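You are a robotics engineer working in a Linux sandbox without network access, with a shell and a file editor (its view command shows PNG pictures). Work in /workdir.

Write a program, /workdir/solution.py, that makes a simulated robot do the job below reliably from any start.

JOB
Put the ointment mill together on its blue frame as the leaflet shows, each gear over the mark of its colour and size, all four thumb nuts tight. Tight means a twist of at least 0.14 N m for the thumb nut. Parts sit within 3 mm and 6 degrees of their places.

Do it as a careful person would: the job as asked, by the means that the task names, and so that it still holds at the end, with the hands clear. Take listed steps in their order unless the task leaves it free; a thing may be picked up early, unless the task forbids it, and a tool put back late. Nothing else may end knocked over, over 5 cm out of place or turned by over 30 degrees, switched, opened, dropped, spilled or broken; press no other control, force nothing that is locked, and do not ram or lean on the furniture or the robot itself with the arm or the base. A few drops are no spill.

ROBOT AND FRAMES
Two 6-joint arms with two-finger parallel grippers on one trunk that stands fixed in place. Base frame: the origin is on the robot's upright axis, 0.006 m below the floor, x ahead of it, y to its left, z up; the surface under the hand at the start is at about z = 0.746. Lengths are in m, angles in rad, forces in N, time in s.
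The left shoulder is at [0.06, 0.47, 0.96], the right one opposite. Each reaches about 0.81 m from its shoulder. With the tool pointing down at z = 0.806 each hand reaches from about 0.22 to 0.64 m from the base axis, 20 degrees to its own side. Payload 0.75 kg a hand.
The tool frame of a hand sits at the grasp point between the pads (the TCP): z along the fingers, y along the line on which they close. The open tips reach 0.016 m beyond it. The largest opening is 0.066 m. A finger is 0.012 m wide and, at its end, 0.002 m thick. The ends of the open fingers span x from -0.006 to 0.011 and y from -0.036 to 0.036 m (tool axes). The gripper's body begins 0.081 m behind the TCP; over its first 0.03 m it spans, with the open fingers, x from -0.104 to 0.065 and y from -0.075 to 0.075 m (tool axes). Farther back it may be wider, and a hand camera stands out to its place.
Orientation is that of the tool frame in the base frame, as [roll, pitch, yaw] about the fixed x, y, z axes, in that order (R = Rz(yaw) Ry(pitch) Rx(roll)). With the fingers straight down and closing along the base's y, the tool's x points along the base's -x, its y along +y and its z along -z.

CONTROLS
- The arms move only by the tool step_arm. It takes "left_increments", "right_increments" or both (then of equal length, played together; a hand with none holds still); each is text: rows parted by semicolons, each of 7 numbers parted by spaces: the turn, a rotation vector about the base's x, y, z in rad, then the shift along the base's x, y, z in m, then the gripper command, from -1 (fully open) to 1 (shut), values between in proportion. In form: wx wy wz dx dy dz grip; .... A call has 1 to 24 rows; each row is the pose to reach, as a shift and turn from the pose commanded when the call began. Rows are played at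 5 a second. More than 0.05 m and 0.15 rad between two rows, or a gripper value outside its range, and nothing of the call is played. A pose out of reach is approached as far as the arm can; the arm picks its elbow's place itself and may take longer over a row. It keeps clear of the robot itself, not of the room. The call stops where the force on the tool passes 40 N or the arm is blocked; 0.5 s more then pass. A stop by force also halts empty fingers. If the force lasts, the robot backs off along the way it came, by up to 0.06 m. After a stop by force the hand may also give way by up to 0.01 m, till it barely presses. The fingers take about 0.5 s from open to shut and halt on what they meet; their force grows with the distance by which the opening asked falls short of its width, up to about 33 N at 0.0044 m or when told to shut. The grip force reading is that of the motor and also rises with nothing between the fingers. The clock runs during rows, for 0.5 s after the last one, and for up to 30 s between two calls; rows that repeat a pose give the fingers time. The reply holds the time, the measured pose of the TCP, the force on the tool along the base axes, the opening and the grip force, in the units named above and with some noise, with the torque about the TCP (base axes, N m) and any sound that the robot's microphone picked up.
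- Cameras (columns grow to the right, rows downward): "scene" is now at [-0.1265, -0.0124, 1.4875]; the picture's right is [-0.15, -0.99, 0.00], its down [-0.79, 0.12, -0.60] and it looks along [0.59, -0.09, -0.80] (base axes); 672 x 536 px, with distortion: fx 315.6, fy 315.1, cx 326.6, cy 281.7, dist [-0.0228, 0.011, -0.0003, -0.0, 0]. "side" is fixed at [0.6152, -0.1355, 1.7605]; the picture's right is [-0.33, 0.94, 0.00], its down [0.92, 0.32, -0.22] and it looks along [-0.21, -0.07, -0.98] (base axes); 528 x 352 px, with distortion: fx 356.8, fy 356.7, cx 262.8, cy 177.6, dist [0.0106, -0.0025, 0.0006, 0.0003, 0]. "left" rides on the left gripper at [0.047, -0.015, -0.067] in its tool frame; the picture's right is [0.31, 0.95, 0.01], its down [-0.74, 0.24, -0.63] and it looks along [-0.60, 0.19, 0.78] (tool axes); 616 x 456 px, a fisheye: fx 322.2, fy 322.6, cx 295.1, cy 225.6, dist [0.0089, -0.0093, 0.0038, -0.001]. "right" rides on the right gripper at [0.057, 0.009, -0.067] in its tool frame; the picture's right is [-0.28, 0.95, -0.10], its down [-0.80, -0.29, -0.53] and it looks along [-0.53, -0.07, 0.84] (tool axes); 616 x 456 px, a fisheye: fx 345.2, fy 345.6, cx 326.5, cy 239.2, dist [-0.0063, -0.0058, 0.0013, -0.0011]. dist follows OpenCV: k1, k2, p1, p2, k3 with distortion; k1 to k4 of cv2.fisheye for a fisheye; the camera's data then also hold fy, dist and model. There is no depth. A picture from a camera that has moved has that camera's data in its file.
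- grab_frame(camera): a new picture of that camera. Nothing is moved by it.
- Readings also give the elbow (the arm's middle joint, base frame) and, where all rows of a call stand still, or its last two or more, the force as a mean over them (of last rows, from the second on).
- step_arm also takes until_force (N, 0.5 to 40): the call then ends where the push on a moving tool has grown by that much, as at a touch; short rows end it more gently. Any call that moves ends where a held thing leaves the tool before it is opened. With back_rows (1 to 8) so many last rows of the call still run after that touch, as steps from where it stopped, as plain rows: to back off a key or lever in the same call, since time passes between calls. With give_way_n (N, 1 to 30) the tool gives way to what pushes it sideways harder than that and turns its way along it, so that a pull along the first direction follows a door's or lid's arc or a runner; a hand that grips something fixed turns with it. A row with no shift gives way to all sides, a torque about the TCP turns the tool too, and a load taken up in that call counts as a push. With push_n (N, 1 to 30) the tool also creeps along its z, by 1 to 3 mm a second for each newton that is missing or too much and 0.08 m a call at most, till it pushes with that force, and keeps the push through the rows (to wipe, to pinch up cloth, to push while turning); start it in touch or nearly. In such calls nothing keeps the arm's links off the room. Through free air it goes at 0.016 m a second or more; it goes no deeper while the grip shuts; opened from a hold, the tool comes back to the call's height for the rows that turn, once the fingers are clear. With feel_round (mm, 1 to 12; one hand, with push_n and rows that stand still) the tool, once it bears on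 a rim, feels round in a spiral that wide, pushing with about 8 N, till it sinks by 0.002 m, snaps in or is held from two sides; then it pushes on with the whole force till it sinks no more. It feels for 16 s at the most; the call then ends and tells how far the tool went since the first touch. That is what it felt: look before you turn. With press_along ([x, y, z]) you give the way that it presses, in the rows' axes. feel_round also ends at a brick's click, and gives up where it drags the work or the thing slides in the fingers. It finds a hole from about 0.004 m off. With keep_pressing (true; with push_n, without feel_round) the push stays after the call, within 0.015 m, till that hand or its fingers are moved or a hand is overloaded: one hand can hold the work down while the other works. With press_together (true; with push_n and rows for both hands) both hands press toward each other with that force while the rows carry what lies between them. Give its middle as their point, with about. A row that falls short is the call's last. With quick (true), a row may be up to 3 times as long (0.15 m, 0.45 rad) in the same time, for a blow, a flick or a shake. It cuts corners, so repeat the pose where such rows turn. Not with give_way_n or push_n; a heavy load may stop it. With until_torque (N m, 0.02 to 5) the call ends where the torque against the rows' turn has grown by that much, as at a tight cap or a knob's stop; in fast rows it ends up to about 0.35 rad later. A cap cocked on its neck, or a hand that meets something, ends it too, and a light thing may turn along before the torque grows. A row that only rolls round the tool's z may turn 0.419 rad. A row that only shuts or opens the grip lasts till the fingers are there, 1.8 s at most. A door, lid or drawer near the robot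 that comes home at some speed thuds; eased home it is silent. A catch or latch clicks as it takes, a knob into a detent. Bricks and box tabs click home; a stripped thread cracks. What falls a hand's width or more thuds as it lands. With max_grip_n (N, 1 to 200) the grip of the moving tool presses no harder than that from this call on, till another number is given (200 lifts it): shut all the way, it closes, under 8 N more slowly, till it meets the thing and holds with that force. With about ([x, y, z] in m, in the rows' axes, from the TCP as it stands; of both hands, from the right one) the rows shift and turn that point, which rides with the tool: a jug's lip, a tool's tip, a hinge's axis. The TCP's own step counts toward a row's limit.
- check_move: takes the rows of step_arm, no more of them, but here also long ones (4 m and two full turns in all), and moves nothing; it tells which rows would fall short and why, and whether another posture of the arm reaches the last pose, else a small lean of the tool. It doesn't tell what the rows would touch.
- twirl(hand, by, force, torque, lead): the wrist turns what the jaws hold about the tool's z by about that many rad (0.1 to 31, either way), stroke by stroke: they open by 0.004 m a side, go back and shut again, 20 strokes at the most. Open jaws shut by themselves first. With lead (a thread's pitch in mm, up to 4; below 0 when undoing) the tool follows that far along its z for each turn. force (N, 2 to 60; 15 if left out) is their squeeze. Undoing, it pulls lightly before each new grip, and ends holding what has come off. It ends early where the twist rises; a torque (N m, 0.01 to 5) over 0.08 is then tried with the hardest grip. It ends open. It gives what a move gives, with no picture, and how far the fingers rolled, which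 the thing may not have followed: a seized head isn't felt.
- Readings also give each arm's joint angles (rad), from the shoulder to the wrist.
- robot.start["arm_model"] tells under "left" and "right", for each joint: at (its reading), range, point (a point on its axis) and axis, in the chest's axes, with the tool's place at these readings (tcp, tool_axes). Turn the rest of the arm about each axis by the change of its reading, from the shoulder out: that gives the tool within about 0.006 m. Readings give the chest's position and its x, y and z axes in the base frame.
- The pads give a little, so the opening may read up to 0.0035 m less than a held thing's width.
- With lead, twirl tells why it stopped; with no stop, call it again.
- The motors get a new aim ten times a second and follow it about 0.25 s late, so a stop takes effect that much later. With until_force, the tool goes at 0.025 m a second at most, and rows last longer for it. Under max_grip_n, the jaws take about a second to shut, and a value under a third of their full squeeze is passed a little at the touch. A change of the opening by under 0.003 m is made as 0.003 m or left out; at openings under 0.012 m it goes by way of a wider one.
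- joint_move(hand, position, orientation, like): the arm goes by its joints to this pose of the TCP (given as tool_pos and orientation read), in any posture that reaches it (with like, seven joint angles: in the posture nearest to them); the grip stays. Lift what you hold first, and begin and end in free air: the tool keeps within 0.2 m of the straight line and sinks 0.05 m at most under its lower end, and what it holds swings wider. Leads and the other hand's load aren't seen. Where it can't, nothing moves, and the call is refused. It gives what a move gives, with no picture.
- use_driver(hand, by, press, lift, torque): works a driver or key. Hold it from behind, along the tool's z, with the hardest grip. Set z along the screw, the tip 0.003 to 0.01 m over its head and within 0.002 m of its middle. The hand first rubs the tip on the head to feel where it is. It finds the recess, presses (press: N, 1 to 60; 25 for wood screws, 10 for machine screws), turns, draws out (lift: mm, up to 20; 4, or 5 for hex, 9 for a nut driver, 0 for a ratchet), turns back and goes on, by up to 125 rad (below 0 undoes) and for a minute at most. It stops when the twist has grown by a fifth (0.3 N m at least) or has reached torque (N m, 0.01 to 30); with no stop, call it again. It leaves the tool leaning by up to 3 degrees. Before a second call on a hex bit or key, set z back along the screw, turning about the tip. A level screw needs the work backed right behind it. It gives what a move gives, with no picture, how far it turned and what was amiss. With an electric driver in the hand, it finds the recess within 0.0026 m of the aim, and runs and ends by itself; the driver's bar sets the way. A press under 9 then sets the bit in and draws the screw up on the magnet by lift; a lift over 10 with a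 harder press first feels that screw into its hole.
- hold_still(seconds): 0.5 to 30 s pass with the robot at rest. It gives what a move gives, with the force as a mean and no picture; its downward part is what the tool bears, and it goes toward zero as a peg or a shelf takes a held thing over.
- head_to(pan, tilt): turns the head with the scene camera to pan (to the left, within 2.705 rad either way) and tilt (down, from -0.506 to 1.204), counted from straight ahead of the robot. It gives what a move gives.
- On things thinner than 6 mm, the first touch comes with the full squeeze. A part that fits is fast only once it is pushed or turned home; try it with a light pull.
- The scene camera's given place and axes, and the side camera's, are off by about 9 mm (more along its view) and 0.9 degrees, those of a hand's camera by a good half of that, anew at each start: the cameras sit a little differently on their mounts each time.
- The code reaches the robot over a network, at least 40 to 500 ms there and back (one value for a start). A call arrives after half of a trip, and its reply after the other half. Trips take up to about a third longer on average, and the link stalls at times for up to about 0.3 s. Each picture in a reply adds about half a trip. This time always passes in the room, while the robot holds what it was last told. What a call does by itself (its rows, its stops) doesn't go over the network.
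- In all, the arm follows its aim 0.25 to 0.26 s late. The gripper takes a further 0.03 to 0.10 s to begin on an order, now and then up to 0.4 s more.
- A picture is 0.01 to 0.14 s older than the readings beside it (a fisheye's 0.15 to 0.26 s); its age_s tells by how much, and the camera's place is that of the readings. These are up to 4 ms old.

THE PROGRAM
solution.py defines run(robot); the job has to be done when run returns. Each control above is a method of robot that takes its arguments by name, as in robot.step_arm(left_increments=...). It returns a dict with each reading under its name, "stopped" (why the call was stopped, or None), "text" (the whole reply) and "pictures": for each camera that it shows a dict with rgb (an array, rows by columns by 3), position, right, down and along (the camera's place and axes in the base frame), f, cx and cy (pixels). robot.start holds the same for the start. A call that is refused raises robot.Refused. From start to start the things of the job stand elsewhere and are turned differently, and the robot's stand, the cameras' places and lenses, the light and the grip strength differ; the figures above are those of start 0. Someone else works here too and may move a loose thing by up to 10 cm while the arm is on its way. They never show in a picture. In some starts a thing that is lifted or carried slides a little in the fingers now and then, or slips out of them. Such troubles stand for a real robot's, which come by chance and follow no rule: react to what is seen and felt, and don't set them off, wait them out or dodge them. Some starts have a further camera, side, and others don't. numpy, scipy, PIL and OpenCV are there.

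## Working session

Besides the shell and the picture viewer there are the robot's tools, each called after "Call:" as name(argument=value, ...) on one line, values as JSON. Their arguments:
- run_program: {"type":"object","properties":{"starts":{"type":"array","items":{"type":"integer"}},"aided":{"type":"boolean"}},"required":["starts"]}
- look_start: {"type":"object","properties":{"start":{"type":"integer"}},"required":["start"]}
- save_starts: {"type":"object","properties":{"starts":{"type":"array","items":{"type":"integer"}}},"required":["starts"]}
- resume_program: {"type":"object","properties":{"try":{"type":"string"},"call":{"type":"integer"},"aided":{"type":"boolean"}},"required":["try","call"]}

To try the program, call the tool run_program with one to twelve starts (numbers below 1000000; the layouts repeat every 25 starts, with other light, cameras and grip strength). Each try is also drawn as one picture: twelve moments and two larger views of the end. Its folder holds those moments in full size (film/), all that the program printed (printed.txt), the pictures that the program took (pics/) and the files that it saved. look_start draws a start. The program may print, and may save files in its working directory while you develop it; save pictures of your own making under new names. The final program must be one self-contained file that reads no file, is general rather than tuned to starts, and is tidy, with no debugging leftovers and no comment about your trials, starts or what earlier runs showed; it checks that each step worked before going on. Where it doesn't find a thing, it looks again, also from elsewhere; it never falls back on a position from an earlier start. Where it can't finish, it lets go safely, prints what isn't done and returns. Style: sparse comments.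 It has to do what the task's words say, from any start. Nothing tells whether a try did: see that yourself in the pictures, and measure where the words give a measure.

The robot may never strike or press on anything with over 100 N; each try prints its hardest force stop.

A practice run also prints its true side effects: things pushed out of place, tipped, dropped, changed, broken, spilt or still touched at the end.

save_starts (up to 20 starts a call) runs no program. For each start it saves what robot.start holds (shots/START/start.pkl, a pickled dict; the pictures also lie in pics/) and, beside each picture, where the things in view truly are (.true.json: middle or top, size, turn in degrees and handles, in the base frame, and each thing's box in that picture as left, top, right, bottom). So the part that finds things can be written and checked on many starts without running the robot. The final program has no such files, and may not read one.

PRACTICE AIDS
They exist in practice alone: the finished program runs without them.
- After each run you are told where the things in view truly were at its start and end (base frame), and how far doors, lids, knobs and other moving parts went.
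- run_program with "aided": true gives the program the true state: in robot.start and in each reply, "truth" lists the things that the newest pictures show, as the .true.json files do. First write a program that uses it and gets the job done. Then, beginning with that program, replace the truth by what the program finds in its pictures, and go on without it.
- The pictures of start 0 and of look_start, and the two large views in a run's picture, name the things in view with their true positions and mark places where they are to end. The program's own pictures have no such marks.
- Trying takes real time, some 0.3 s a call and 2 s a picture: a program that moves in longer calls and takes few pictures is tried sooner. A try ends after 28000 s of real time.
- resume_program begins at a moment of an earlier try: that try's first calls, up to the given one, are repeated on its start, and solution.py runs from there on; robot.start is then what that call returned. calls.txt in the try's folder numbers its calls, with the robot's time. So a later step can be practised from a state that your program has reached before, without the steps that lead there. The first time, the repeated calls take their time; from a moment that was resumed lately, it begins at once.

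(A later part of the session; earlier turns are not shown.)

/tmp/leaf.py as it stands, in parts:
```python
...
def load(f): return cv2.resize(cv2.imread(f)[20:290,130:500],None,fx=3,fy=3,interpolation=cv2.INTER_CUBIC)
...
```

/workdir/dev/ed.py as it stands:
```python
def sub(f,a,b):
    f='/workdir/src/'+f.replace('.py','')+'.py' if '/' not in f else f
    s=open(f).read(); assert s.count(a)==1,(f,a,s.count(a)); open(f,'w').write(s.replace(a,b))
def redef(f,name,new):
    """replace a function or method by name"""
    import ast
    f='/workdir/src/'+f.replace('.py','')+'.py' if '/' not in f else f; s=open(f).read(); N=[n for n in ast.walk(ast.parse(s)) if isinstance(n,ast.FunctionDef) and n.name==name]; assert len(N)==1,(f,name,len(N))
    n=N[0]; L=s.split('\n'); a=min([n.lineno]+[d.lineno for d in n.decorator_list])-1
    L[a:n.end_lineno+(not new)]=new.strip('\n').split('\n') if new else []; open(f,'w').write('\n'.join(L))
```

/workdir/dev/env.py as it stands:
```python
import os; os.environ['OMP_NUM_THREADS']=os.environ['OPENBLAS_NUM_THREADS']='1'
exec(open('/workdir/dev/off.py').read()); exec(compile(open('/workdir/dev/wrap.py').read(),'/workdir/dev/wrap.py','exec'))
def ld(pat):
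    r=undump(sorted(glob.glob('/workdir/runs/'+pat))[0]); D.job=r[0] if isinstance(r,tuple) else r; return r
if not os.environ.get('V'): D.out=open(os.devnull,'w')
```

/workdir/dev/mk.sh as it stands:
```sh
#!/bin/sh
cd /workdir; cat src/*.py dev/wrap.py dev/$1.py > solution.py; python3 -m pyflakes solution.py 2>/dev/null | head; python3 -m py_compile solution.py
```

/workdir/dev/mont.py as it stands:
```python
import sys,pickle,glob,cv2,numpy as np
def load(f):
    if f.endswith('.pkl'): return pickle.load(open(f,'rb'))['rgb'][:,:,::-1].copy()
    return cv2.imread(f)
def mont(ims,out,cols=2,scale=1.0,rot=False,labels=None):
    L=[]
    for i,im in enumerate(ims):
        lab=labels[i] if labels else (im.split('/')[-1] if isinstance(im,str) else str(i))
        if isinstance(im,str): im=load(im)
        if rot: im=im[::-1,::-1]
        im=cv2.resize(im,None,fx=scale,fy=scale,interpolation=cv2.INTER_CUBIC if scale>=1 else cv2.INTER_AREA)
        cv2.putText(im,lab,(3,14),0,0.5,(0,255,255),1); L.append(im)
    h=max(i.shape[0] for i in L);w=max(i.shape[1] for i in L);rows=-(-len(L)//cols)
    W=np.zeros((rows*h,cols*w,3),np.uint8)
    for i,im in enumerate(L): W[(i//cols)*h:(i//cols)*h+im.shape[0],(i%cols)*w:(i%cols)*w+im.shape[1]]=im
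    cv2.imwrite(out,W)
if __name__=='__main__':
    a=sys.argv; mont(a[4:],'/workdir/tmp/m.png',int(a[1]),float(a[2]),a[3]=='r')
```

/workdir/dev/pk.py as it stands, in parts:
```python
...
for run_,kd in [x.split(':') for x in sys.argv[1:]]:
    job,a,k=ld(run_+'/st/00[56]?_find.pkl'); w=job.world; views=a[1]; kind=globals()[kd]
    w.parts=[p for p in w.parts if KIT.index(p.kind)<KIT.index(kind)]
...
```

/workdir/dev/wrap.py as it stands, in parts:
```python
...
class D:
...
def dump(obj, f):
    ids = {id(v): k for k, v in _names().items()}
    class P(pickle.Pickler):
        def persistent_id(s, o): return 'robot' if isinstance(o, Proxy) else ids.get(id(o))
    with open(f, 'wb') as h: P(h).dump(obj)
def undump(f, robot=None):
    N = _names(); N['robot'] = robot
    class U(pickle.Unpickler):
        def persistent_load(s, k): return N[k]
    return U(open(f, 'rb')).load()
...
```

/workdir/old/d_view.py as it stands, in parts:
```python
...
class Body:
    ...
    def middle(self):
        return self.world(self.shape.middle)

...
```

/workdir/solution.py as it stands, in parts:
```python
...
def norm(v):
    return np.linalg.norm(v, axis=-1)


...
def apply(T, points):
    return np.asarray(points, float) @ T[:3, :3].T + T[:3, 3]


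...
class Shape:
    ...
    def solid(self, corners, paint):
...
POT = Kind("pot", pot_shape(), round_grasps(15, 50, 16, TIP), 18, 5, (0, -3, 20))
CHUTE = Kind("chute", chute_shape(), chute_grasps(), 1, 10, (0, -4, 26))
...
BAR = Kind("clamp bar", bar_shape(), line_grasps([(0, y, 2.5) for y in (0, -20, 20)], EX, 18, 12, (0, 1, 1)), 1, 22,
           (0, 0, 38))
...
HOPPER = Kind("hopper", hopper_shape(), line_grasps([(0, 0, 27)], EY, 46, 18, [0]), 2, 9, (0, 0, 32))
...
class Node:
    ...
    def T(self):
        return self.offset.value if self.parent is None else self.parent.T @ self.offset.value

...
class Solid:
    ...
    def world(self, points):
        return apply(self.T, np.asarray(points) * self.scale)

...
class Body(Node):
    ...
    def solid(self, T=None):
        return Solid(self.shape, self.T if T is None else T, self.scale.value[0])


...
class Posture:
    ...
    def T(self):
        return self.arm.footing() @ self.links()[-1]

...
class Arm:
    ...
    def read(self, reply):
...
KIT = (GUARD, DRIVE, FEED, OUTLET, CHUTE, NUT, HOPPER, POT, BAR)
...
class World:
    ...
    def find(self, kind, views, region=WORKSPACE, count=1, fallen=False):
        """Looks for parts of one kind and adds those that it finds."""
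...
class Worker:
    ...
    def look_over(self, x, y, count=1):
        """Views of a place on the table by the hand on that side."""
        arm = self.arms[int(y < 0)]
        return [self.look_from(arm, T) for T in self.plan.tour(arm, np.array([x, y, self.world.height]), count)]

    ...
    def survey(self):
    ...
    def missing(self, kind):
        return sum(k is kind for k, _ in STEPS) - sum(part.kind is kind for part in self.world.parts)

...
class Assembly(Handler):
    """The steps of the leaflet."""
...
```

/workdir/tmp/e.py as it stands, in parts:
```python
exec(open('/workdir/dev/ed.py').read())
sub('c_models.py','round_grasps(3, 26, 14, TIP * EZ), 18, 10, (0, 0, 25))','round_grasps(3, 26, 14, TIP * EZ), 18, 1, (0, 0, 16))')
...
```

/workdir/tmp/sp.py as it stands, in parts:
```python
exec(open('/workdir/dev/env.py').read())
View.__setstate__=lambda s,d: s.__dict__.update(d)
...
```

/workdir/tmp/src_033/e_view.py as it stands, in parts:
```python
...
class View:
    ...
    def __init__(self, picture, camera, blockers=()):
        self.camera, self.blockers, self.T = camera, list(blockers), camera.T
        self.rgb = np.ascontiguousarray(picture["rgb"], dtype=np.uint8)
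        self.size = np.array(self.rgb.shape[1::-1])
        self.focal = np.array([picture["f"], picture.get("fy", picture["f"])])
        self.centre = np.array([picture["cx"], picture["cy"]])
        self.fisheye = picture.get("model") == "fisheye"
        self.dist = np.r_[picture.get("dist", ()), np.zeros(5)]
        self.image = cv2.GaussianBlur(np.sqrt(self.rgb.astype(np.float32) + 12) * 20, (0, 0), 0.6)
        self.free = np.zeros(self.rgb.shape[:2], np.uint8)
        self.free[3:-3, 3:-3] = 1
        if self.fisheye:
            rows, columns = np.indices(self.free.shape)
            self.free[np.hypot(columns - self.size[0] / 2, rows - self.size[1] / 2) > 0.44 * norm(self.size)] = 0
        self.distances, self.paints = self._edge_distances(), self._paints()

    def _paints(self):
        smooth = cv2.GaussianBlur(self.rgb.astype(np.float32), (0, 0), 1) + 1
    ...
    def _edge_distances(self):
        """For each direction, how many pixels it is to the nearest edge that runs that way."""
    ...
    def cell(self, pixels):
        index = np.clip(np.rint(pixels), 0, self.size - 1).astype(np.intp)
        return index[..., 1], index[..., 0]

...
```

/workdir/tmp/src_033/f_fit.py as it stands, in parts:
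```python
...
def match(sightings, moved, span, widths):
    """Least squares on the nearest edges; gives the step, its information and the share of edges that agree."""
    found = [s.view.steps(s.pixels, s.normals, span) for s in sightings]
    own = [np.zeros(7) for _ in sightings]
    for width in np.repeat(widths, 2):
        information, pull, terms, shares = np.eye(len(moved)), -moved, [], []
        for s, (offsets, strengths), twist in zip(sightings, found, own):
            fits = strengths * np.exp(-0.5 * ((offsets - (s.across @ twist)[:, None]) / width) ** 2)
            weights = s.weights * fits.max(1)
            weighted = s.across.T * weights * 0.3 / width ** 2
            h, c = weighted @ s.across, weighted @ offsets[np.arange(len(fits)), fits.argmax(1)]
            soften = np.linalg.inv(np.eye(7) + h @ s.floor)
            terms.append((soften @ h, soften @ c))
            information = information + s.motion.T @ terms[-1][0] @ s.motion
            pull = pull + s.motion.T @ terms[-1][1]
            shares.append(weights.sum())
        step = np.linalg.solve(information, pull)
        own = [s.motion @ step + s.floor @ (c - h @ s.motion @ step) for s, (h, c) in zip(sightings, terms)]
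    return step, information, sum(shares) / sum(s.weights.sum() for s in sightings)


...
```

```bash
cd /workdir && P=runs/034_start264/pics; python3 dev/mont.py 4 0.8 r $P/061_right.png $P/066_right.png $P/071_right.png $P/075_right.png $P/174_right.png $P/177_right.png $P/181_right.png $P/188_right.png
```

```text
(no output)
```

View /workdir/tmp/m.png

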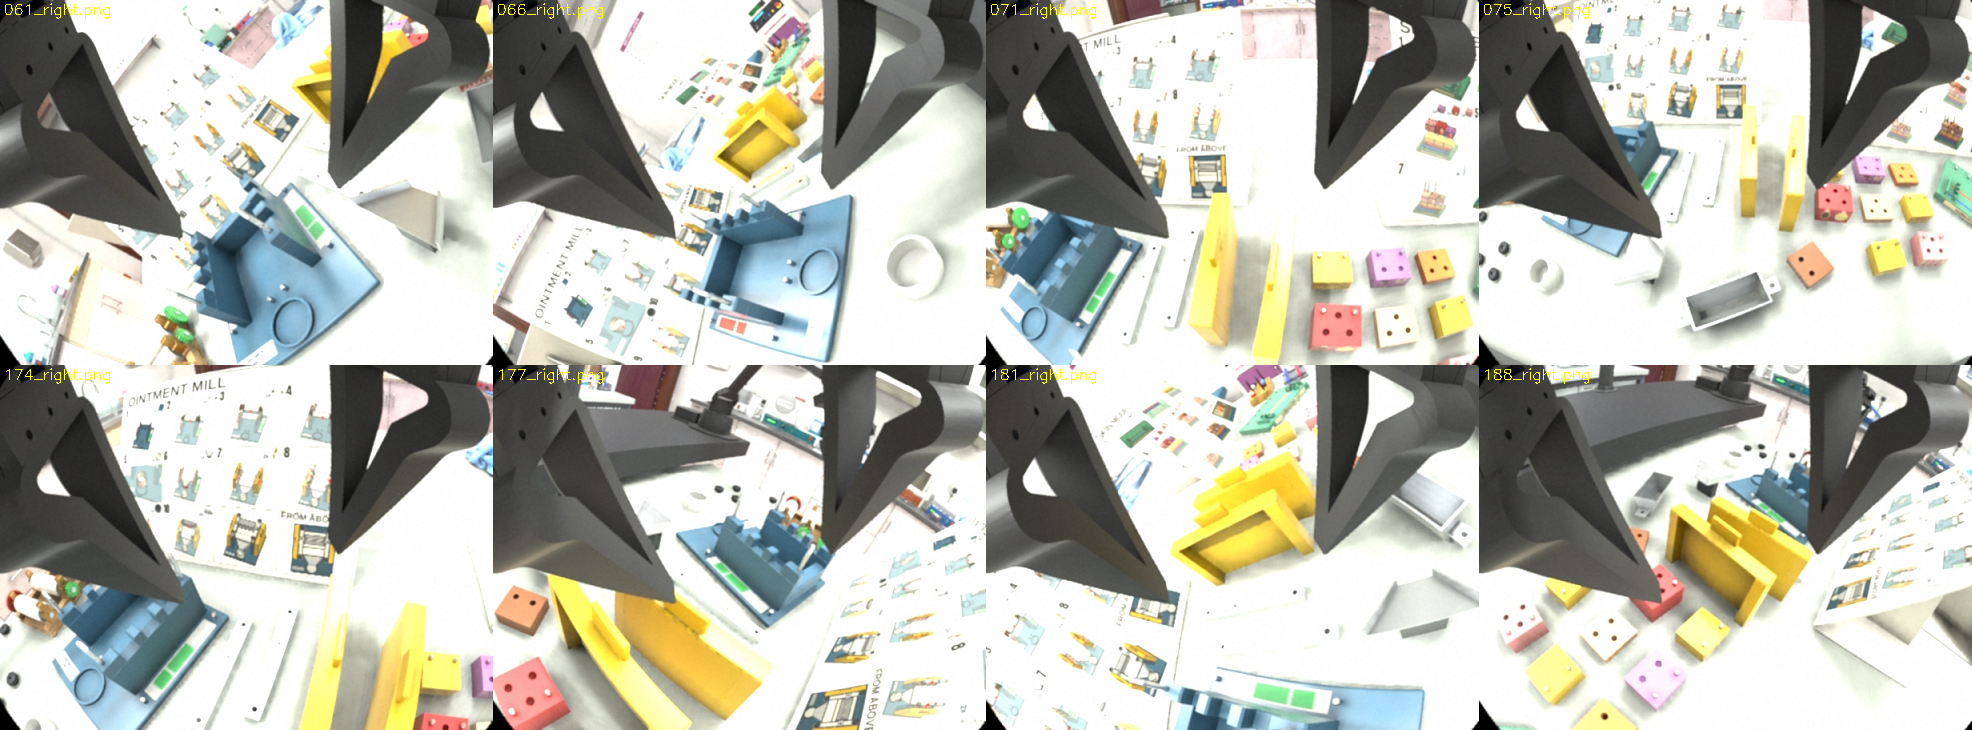

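```bash
cd /workdir && cat > dev/expo.py <<'EOF'
import glob,cv2,numpy as np,re,sys
R={}
for f in glob.glob('/workdir/runs/0[23]*/pics/000_*.png')+glob.glob('/workdir/shots/*/pics/000_*.png'):
    m=re.search(r'(\d+)/pics/000_(\w+).png',f)
    if m[2] in('left','right','scene') and (int(m[1]),m[2]) not in R:
        im=cv2.imread(f); R[int(m[1]),m[2]]=((im.min(2)>=248).mean(),np.percentile(im.max(2),75))
print(len(R)//3,'starts')
print('clipped',' '.join('%d%s:%.2f'%(k[0],k[1][0],v[0]) for k,v in sorted(R.items(),key=lambda e:-e[1][0])[:40]))
print('dark',' '.join('%d%s:%d'%(k[0],k[1][0],v[1]) for k,v in sorted(R.items(),key=lambda e:e[1][1])[:24]))
print('median p75',np.median([v[1] for v in R.values()]))
EOF
python3 dev/expo.py; cat dev/s1.py; sed -n '90,200p' dev/wrap.py | cut -c1-220 | tail -32
```

```text
100 starts
clipped 264r:0.43 7r:0.35 7l:0.26 234l:0.19 257r:0.12 7s:0.12 240l:0.04 208l:0.03 260l:0.02 17r:0.02 210r:0.01 249l:0.01 209l:0.01 23r:0.01 247l:0.01 260r:0.01 237l:0.01 0r:0.01 237r:0.01 219l:0.01 207r:0.01 233r:0.01 210l:0.01 100l:0.01 248r:0.01 213l:0.01 203r:0.01 251l:0.01 253r:0.01 22s:0.01 263r:0.01 21r:0.01 225l:0.01 244l:0.01 205l:0.01 221r:0.01 102r:0.01 1l:0.01 26l:0.01 230l:0.01
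dark 12s:120 245s:124 214s:125 221s:128 245r:130 231s:132 249s:132 228s:133 18s:133 206r:133 211s:134 243s:134 75s:135 52r:135 252l:136 220s:137 212s:137 209s:137 236s:138 241s:139 229r:140 206s:141 216s:141 217s:141
median p75 173.5
def scenario(robot):
    _run(robot)
Handler.misfit = staticmethod(_misfit)
trace(Arm, 'settle', False, a_settle); trace(Arm, 'set_grip', False, a_grip); trace(World, 'track', False, a_track, save=True); trace(World, 'find', False, a_find, save=True)
trace(Worker, 'follow_mill', False, a_mill, save=True); trace(Worker, 'travel', False, a_travel)
def a_follow(s, base, bodies, views, *a):
    T = base.T; D.shares = []; r = yield; yield base.name, r, D.shares, mmdeg(gap(base.T, T))
_fo = Worker.follow; trace(Worker, 'follow', False, a_follow); _fo2 = Worker.follow; Worker.follow = lambda s, b, *a: (_fo if b is s.world.frame else _fo2)(s, b, *a)
trace(Worker, 'calibrate', save=True); trace(Worker, 'follow_load', False, ov=True)
for n_ in ('best_carry', 'ferry', 'relay', 'vantage', 'frame_track'): trace(Planner, n_, False, a_ret, save=True)
for n_ in 'survey search_table reach_for pick insert screw_down regain regain_frame let_go withdraw release set_down fit_in slide put_aside bring_rollers return_cradle bring_frame install recover tighten shift_cradle dra
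trace(Assembly, 'sight', False, ov=True)
def checkpoint(job, tag):
    job.rig.call('hold_still', seconds=0.5); dump(job, 'ck_%04d_%s.pkl' % (D.n, tag)); L('CHECKPOINT', tag)
_run = _G.get('run')
_ai, _ap = Assembly.__init__, Assembly.persist
def _ainit(s, robot): D.job = s; _ai(s, robot)
def _persist(s, step, *a, **k):
    n = D.n; r = _ap(s, step, *a, **k)
    if D.live and D.n > n: dump(s, 'ck_%04d_%s.pkl' % (D.n, step.__name__ + (str(STEPS.index(a)) if a else '')))
    return r
Assembly.__init__, Assembly.persist = _ainit, _persist
def run(robot):
    for d in ('raw', 'ov', 'st'): os.makedirs(d, exist_ok=True)
    D.out, D.calls, D.live = open('log.txt', 'w'), open('moves.txt', 'w'), True; D.truth = robot.start.get('truth', [])
    D.start = int(re.findall(r'start(\d+)', os.getcwd())[-1]); t0 = time.time()
    try: scenario(Proxy(robot))
    except Exception: s = traceback.format_exc(); L(s); print(s[-90:])
    try: flush(); dump(D.job, 'end.pkl')
    except Exception: pass
    print('calls', D.n, 'wall', round(time.time() - t0), 'cpu', round(time.process_time()), 'MB', __import__('resource').getrusage(0).ru_maxrss // 1024)
def resume(robot, pat):
    import glob
    f = sorted(glob.glob('/workdir/runs/' + pat))[0]; D.job = job = undump(f, robot); D.n = int(re.findall(r'ck_(\d+)', f)[0]); return job
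```

Call:
save_starts(starts=[1000,1001,1002,1003,1004,1005,1006,1007,1008,1009,1010,1011,1012,1013,1014,1015,1016,1017,1018,1019])

```text
shots/1000: start.pkl, pics/000_scene.true.json, pics/000_right.true.json, pics/000_left.true.json, pics/000_side.true.json
shots/1001: start.pkl, pics/000_scene.true.json, pics/000_right.true.json, pics/000_left.true.json, pics/000_side.true.json
shots/1002: start.pkl, pics/000_scene.true.json, pics/000_right.true.json, pics/000_left.true.json, pics/000_side.true.json
shots/1003: start.pkl, pics/000_scene.true.json, pics/000_right.true.json, pics/000_left.true.json, pics/000_side.true.json
shots/1004: start.pkl, pics/000_scene.true.json, pics/000_right.true.json, pics/000_left.true.json, pics/000_side.true.json
shots/1005: start.pkl, pics/000_scene.true.json, pics/000_right.true.json, pics/000_left.true.json, pics/000_side.true.json
shots/1006: start.pkl, pics/000_scene.true.json, pics/000_right.true.json, pics/000_left.true.json, pics/000_side.true.json
shots/1007: start.pkl, pics/000_scene.true.json, pics/000_right.true.json, pics/000_left.true.json, pics/000_side.true.json
shots/1008: start.pkl, pics/000_scene.true.json, pics/000_right.true.json, pics/000_left.true.json, pics/000_side.true.json
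shots/1009: start.pkl, pics/000_scene.true.json, pics/000_right.true.json, pics/000_left.true.json, pics/000_side.true.json
shots/1010: start.pkl, pics/000_scene.true.json, pics/000_right.true.json, pics/000_left.true.json, pics/000_side.true.json
shots/1011: start.pkl, pics/000_scene.true.json, pics/000_right.true.json, pics/000_left.true.json, pics/000_side.true.json
shots/1012: start.pkl, pics/000_scene.true.json, pics/000_right.true.json, pics/000_left.true.json, pics/000_side.true.json
shots/1013: start.pkl, pics/000_scene.true.json, pics/000_right.true.json, pics/000_left.true.json, pics/000_side.true.json
shots/1014: start.pkl, pics/000_scene.true.json, pics/000_right.true.json, pics/000_left.true.json, pics/000_side.true.json
shots/1015: start.pkl, pics/000_scene.true.json, pics/000_right.true.json, pics/000_left.true.json, pics/000_side.true.json
shots/1016: start.pkl, pics/000_scene.true.json, pics/000_right.true.json, pics/000_left.true.json, pics/000_side.true.json
shots/1017: start.pkl, pics/000_scene.true.json, pics/000_right.true.json, pics/000_left.true.json, pics/000_side.true.json
shots/1018: start.pkl, pics/000_scene.true.json, pics/000_right.true.json, pics/000_left.true.json, pics/000_side.true.json
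shots/1019: start.pkl, pics/000_scene.true.json, pics/000_right.true.json, pics/000_left.true.json, pics/000_side.true.json
```

```bash
cd /workdir && python3 dev/expo.py | head -2 | cut -c1-200; cp solution.py tmp/final_033.py; cat > dev/s5.py <<'EOF'
def scenario(robot):
    job = Assembly(robot)
    job.search_table = lambda kind: None
    job.survey(); del job.search_table
    for place in ((0.58, -0.2), (0.34, 0.02), (0.34, -0.2)):
        views = job.look_over(*place, 3); dump((job, (np.array(place), views), {}), 'st/%04d_over.pkl' % D.n)
EOF
sed -i 's/    job.search_table = lambda kind: None/    Assembly.search_table = lambda s, kind: None/; s/; del job.search_table//' dev/s5.py; dev/mk.sh s5
```

```text
120 starts
clipped 264r:0.43 7r:0.35 7l:0.26 234l:0.19 1011r:0.17 257r:0.12 7s:0.12 1018l:0.07 1000l:0.05 240l:0.04 208l:0.03 1019r:0.02 1007l:0.02 260l:0.02 17r:0.02 1007r:0.02 1002l:0.01 210r:0.01 249l:0.01 20
```

Call:
run_program(starts=[264,7], aided=true)

```text
start 264: the program ran to its end; ended at 217 s after 90 calls; force stops 0; side effects: none; picture: runs/036_start264/film.png
truly, at the start (base frame, m): mill frame middle [0.516, -0.033, 0.809], turned -108.0 degrees; drive roller middle [0.621, 0.218, 0.782], turned -86.0 degrees; feed roller middle [0.497, 0.217, 0.782], turned -86.0 degrees; outlet roller middle [0.56, 0.207, 0.784], turned -86.0 degrees; clamp bar middle [0.519, -0.182, 0.753], turned -96.0 degrees; gear guard middle [0.53, -0.301, 0.803], turned -93.0 degrees; clamp bar middle [0.548, -0.24, 0.753], turned -96.0 degrees; gear guard middle [0.501, -0.369, 0.803], turned 79.0 degrees; hopper middle [0.309, -0.268, 0.764], turned -69.0 degrees; outlet chute middle [0.358, -0.158, 0.779], turned -8.0 degrees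; catch pot middle [0.326, 0.034, 0.759], turned -137.0 degrees; thumb nut middle [0.327, 0.244, 0.751], turned -134.0 degrees; thumb nut middle [0.428, 0.306, 0.751], turned 150.0 degrees; thumb nut middle [0.305, 0.176, 0.751], turned -156.0 degrees; thumb nut middle [0.362, 0.173, 0.751], turned 146.0 degrees; epidermis block middle [0.361, -0.383, 0.752], turned -150.0 degrees
truly, at the end (base frame, m): mill frame middle [0.516, -0.033, 0.809], turned -108.0 degrees; drive roller middle [0.621, 0.218, 0.782], turned -86.0 degrees; feed roller middle [0.497, 0.217, 0.782], turned -86.0 degrees; outlet roller middle [0.56, 0.207, 0.784], turned -86.0 degrees; clamp bar middle [0.519, -0.182, 0.753], turned -96.0 degrees; gear guard middle [0.53, -0.301, 0.803], turned -93.0 degrees; clamp bar middle [0.548, -0.24, 0.753], turned -96.0 degrees; gear guard middle [0.501, -0.369, 0.803], turned 79.0 degrees; hopper middle [0.309, -0.268, 0.764], turned -69.0 degrees; outlet chute middle [0.358, -0.158, 0.779], turned -8.0 degrees; catch pot middle [0.326, 0.034, 0.759], turned -137.0 degrees; thumb nut middle [0.327, 0.244, 0.751], turned -134.0 degrees; thumb nut middle [0.428, 0.306, 0.751], turned 150.0 degrees; thumb nut middle [0.305, 0.176, 0.751], turned -156.0 degrees; thumb nut middle [0.362, 0.173, 0.751], turned 146.0 degrees; epidermis block middle [0.361, -0.383, 0.752], turned -150.0 degrees
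calls 90 wall 239 cpu 88 MB 519

start 7: the program ran to its end; ended at 196 s after 90 calls; force stops 0; side effects: none; picture: runs/036_start7/film.png
truly, at the start (base frame, m): mill frame middle [0.518, -0.072, 0.813], turned -94.0 degrees; drive roller middle [0.652, 0.138, 0.787], turned -81.0 degrees; feed roller middle [0.533, 0.125, 0.786], turned -81.0 degrees; outlet roller middle [0.594, 0.121, 0.789], turned -81.0 degrees; clamp bar middle [0.587, -0.205, 0.759], turned -87.0 degrees; gear guard middle [0.555, -0.356, 0.807], turned -96.0 degrees; clamp bar middle [0.589, -0.313, 0.759], turned -94.0 degrees; gear guard middle [0.602, -0.405, 0.807], turned 97.0 degrees; hopper middle [0.331, -0.366, 0.769], turned -92.0 degrees; outlet chute middle [0.386, -0.229, 0.784], turned 4.0 degrees; catch pot middle [0.362, -0.027, 0.764], turned -141.0 degrees; thumb nut middle [0.363, 0.179, 0.756], turned -154.0 degrees; thumb nut middle [0.388, 0.265, 0.756], turned 154.0 degrees; thumb nut middle [0.404, 0.169, 0.756], turned -171.0 degrees; thumb nut middle [0.473, 0.086, 0.756], turned 172.0 degrees; roller cradle middle [0.593, 0.128, 0.762], turned -81.0 degrees
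truly, at the end (base frame, m): mill frame middle [0.518, -0.072, 0.813], turned -94.0 degrees; drive roller middle [0.652, 0.138, 0.787], turned -81.0 degrees; feed roller middle [0.533, 0.125, 0.786], turned -81.0 degrees; outlet roller middle [0.594, 0.121, 0.789], turned -81.0 degrees; clamp bar middle [0.587, -0.205, 0.759], turned -87.0 degrees; gear guard middle [0.555, -0.356, 0.807], turned -96.0 degrees; clamp bar middle [0.589, -0.313, 0.759], turned -94.0 degrees; gear guard middle [0.602, -0.405, 0.807], turned 97.0 degrees; hopper middle [0.331, -0.366, 0.769], turned -92.0 degrees; outlet chute middle [0.386, -0.229, 0.784], turned 4.0 degrees; catch pot middle [0.362, -0.027, 0.764], turned -141.0 degrees; thumb nut middle [0.363, 0.179, 0.756], turned -154.0 degrees; thumb nut middle [0.388, 0.265, 0.756], turned 154.0 degrees; thumb nut middle [0.404, 0.169, 0.756], turned -171.0 degrees; thumb nut middle [0.473, 0.086, 0.756], turned 172.0 degrees; epidermis block middle [0.414, -0.435, 0.757], turned -49.0 degrees
calls 90 wall 214 cpu 75 MB 526
```

```bash
cd /workdir && cp tmp/final_033.py solution.py; for r in 264 7; do grep "=find" runs/036_start$r/log.txt | cut -c1-190; ls runs/036_start$r/st | tr '\n' ' '; echo; done; cat > dev/blown.py <<'EOF'
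# blown.py PAT...: redo the survey's search and print scores of true (*) and false trials
exec(open('/workdir/dev/env.py').read())
import json
def trues(run_):
    try:
        j=undump(sorted(glob.glob('/workdir/runs/%s/st/*best_carry*'%run_))[0])[0]; return [(p.name,p.solid().middle[:2]) for p in j.world.parts]
    except IndexError:
        N={'gear guard':'guard','outlet chute':'chute','catch pot':'pot'}; out={}
        for f in glob.glob('/workdir/runs/%s/raw/*.truth'%run_):
            for t in pickle.load(open(f,'rb')): out[N.get(t['name'],t['name']),tuple(np.round(t['middle'][:2],2))]=np.array(t['middle'][:2])
        return [(k[0],v) for k,v in out.items()]
for pat in sys.argv[1:]:
    run_=pat.split('/')[0]; TT=trues(run_); job,a,k=ld(pat if '/' in pat else pat+'/st/00[56]?_find.pkl'); w=job.world; views=a[1]; out=[]
    over='over' in pat; ut=w.upright_trials
    def f(kind,*b):
        r=ut(kind,*b); mid=lambda T: apply(T,kind.shape.middle*w.size)[:2]; P=[p for n,p in TT if n==kind.name and (not over or abs(p-a[0]).max()<0.14)]
        out.append('%s %s f%.2f'%(kind.name.split()[0][:5],'/'.join('%.2f'%max([0]+[s for s,T in r if norm(mid(T)-p)<0.013]) for p in P),max([0]+[s for s,T in r if all(norm(mid(T)-p)>0.03 for p in P)])))
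        return r
    w.upright_trials=f
    if over: w.parts=[p for p in w.parts if p.kind not in (BAR,POT,CHUTE,HOPPER) or abs(p.T[:2,3]-a[0]).max()>0.14]
    for kd in KIT:
        if job.missing(kd): w.find(kd,views,*([np.c_[a[0]-0.14,a[0]+0.14]] if over else []),count=job.missing(kd))
    print(pat[9:],len(w.parts),' | '.join(out),flush=True)
EOF
python3 -c "
import pickle,glob; print(pickle.load(open(sorted(glob.glob('runs/036_start7/raw/*.truth'))[0],'rb'))[0])"
(python3 dev/blown.py 036_start7 $(ls runs/036_start7/st/*over* | cut -c6-) > tmp/b7.txt 2>&1 &); python3 dev/blown.py 036_start264 $(ls runs/036_start264/st/*over* | cut -c6-); sleep 5; cat tmp/b7.txt
```

```text
  59   119  =find guard vs truth [ 7.5  1.8 -0.3] yaw -93/-93 tilt 0/0 vs truth [-5.6  0.7 -0.2] yaw 79/79 tilt 0/0
  59   119  =find drive roller vs truth [-1.4 -1.6  0.5] yaw -86/-86 tilt 1/0
  59   119  =find feed roller vs truth [0.7 0.4 0.2] yaw -86/-86 tilt 0/0
  59   119  =find outlet roller vs truth [-0.2 -1.2  1. ] yaw -86/-86 tilt 1/0
  59   119  =find chute vs truth [-1.5  0.9  0.2] yaw -8/-8 tilt 0/0
  59   119  =find thumb nut vs truth [ 1.3 -0.4  0.1] yaw -0/150 tilt 0/0 vs truth [1.5 0.5 0.1] yaw -0/146 tilt 0/0 vs truth [1.4 0.7 0.1] yaw 0/-134 tilt 0/0 vs truth [ 0.4 -0.2  0.1] yaw 
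  59   119  =find hopper vs truth [-0.1 -6.5 -0.2] yaw 111/-69 tilt 0/0
  59   119  =find pot
  59   119  =find clamp bar
0007_track.pkl 0059_calibrate.pkl 0059_find.pkl 0059_track.pkl 0069_over.pkl 0080_over.pkl 0090_over.pkl 
  59   106  =find guard vs truth [-3.7  4.6  0. ] yaw -95/-96 tilt 0/0 vs truth [-3.1  4.4 -0.1] yaw 97/97 tilt 0/0
  59   106  =find drive roller
  59   106  =find feed roller vs truth [-5.   3.   0.9] yaw -80/-81 tilt 0/0
  59   106  =find outlet roller vs truth [-4.1  1.6  0.4] yaw -80/-81 tilt 0/0
  59   106  =find chute vs truth [-2.6  3.5  0.1] yaw 5/4 tilt 0/0
  59   106  =find thumb nut vs truth [-4.   3.   0.8] yaw 0/172 tilt 0/0 vs truth [-3.9  1.8  0.8] yaw -0/-171 tilt 0/0 vs truth [-3.5  1.6  0.8] yaw -0/-154 tilt 0/0 vs truth [-4.   1.3  0.
  59   106  =find hopper vs truth [-4.5  2.1  0.1] yaw 87/-92 tilt 0/0
  59   106  =find pot vs truth [-3.3  2.   0.4] yaw -0/-141 tilt 0/0
  59   106  =find clamp bar vs truth [-4.2  3.6  0.1] yaw -93/-94 tilt 0/0 vs truth [-4.7  3.9  0.1] yaw -87/-87 tilt 0/0
0007_track.pkl 0059_calibrate.pkl 0059_find.pkl 0059_track.pkl 0069_over.pkl 0080_over.pkl 0090_over.pkl 
{'name': 'mill frame', 'centre': [0.518, -0.072, 0.813], 'size': [0.197, 0.229, 0.129], 'yaw': -94.0, 'tilt': 0, 'foot_top_z': [0.748, 0.878]}
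Traceback (most recent call last):
  File "/workdir/dev/blown.py", line 6, in trues
    j=undump(sorted(glob.glob('/workdir/runs/%s/st/*best_carry*'%run_))[0])[0]; return [(p.name,p.solid().middle[:2]) for p in j.world.parts]
             ~~~~~~~~~~~~~~~~~~~~~~~~~~~~~~~~~~~~~~~~~~~~~~~~~~~~~~~~~~^^^
IndexError: list index out of range

During handling of the above exception, another exception occurred:

Traceback (most recent call last):
  File "/workdir/dev/blown.py", line 13, in <module>
    run_=pat.split('/')[0]; TT=trues(run_); job,a,k=ld(pat if '/' in pat else pat+'/st/00[56]?_find.pkl'); w=job.world; views=a[1]; out=[]
                               ~~~~~^^^^^^
  File "/workdir/dev/blown.py", line 10, in trues
    for t in pickle.load(open(f,'rb')): out[N.get(t['name'],t['name']),tuple(np.round(t['middle'][:2],2))]=np.array(t['middle'][:2])
                                                                                                                    ~^^^^^^^^^^
KeyError: 'middle'Traceback (most recent call last):
  File "/workdir/dev/blown.py", line 6, in trues
    j=undump(sorted(glob.glob('/workdir/runs/%s/st/*best_carry*'%run_))[0])[0]; return [(p.name,p.solid().middle[:2]) for p in j.world.parts]
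             ~~~~~~~~~~~~~~~~~~~~~~~~~~~~~~~~~~~~~~~~~~~~~~~~~~~~~~~~~~^^^
IndexError: list index out of range

During handling of the above exception, another exception occurred:

Traceback (most recent call last):
  File "/workdir/dev/blown.py", line 13, in <module>
    run_=pat.split('/')[0]; TT=trues(run_); job,a,k=ld(pat if '/' in pat else pat+'/st/00[56]?_find.pkl'); w=job.world; views=a[1]; out=[]
                               ~~~~~^^^^^^
  File "/workdir/dev/blown.py", line 10, in trues
    for t in pickle.load(open(f,'rb')): out[N.get(t['name'],t['name']),tuple(np.round(t['middle'][:2],2))]=np.array(t['middle'][:2])
                                                                                                                    ~^^^^^^^^^^
KeyError: 'middle'
```

```bash
cd /workdir && sed -i "s/t\['middle'\]/t['centre']/g" dev/blown.py; (python3 dev/blown.py 036_start7 $(ls runs/036_start7/st/*over* | cut -c6-) > tmp/b7.txt 2>&1 &); python3 dev/blown.py 036_start264 $(ls runs/036_start264/st/*over* | cut -c6-); sleep 5; cat tmp/b7.txt
```

```text
264 11 pot 0.58 f0.55 | clamp 0.52/0.44 f0.38
264/st/0069_over.pkl 11 pot  f0.37 | clamp 0.00/0.47 f0.39
264/st/0080_over.pkl 12 pot 0.82 f0.00 | clamp  f0.41
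264/st/0090_over.pkl 9 chute 0.48 f0.00 | hoppe 0.44 f0.00 | pot  f0.30 | clamp  f0.37
7 14 drive 0.54 f0.00 | clamp 0.83/0.83 f0.47
7/st/0069_over.pkl 13 drive  f0.00 | clamp 0.93/0.91 f0.52
7/st/0080_over.pkl 13 drive  f0.00 | pot 0.75 f0.00
7/st/0090_over.pkl 13 drive  f0.00 | chute 0.86 f0.31
```

```bash
cd /workdir && python3 - <<'EOF'
exec(open('dev/ed.py').read())
sub('e_view','''        self.distances, self.paints = self._edge_distances(), self._paints()
''','''        self.distances, self.paints = self._edge_distances(), self._paints()
        self.glare = cv2.blur(self.rgb.min(2), (5, 5)) > 246
''')
sub('f_fit','''            shares.append(weights.sum())
''','''            shares.append(weights)
''')
sub('f_fit','''    return step, information, sum(shares) / sum(s.weights.sum() for s in sightings)
''','''    # Where the picture is overexposed, a missing edge says little.
    due = [np.maximum(w, s.weights * (1 - 0.75 * s.view.glare[s.view.cell(s.pixels)])) for s, w in zip(sightings, shares)]
    return step, information, np.concatenate(shares).sum() / np.concatenate(due).sum()
''')
EOF
(python3 dev/blown.py 036_start7 $(ls runs/036_start7/st/*over* | cut -c6-) > tmp/b7.txt 2>&1 &); python3 dev/blown.py 036_start264 $(ls runs/036_start264/st/*over* | cut -c6-); sleep 5; cat tmp/b7.txt; python3 - <<'EOF'
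import cv2,numpy as np,glob
F=sorted(glob.glob('/workdir/runs/036_start264/raw/006[0-9]_right.png')+glob.glob('/workdir/runs/036_start264/raw/005[5-9]_right.png'))[-4:]
ims=[cv2.imread(f)[::-1,::-1] for f in F]
top=np.hstack(ims); bot=np.clip((top.astype(float)-215)*255/40,0,255).astype(np.uint8)
cv2.imwrite('/workdir/tmp/m.png',cv2.resize(np.vstack([top,bot]),None,fx=0.8,fy=0.8,interpolation=cv2.INTER_AREA)); print(F,np.bincount(top.min(2).ravel())[236:])
EOF
```

```text
264 12 pot 0.65 f0.57 | clamp 0.65/0.58 f0.49
264/st/0069_over.pkl 11 pot  f0.44 | clamp 0.49/0.66 f0.53
264/st/0080_over.pkl 12 pot 0.82 f0.00 | clamp  f0.41
264/st/0090_over.pkl 10 chute 0.72 f0.36 | hoppe 0.50 f0.46 | pot  f0.35 | clamp  f0.41
7 14 drive 0.56 f0.00 | clamp 0.89/0.83 f0.47
7/st/0069_over.pkl 13 drive  f0.00 | clamp 0.93/0.93 f0.58
7/st/0080_over.pkl 13 drive  f0.00 | pot 0.75 f0.00
7/st/0090_over.pkl 13 drive  f0.00 | chute 0.86 f0.33
['/workdir/runs/036_start264/raw/0058_right.png', '/workdir/runs/036_start264/raw/0062_right.png', '/workdir/runs/036_start264/raw/0065_right.png', '/workdir/runs/036_start264/raw/0069_right.png'] [  3459   3388   3415   3444   3426   3627   3702   3957   4106   4490
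   4659   5014   5363   6503   9173  17514  38095  68738  92836 177485]
```

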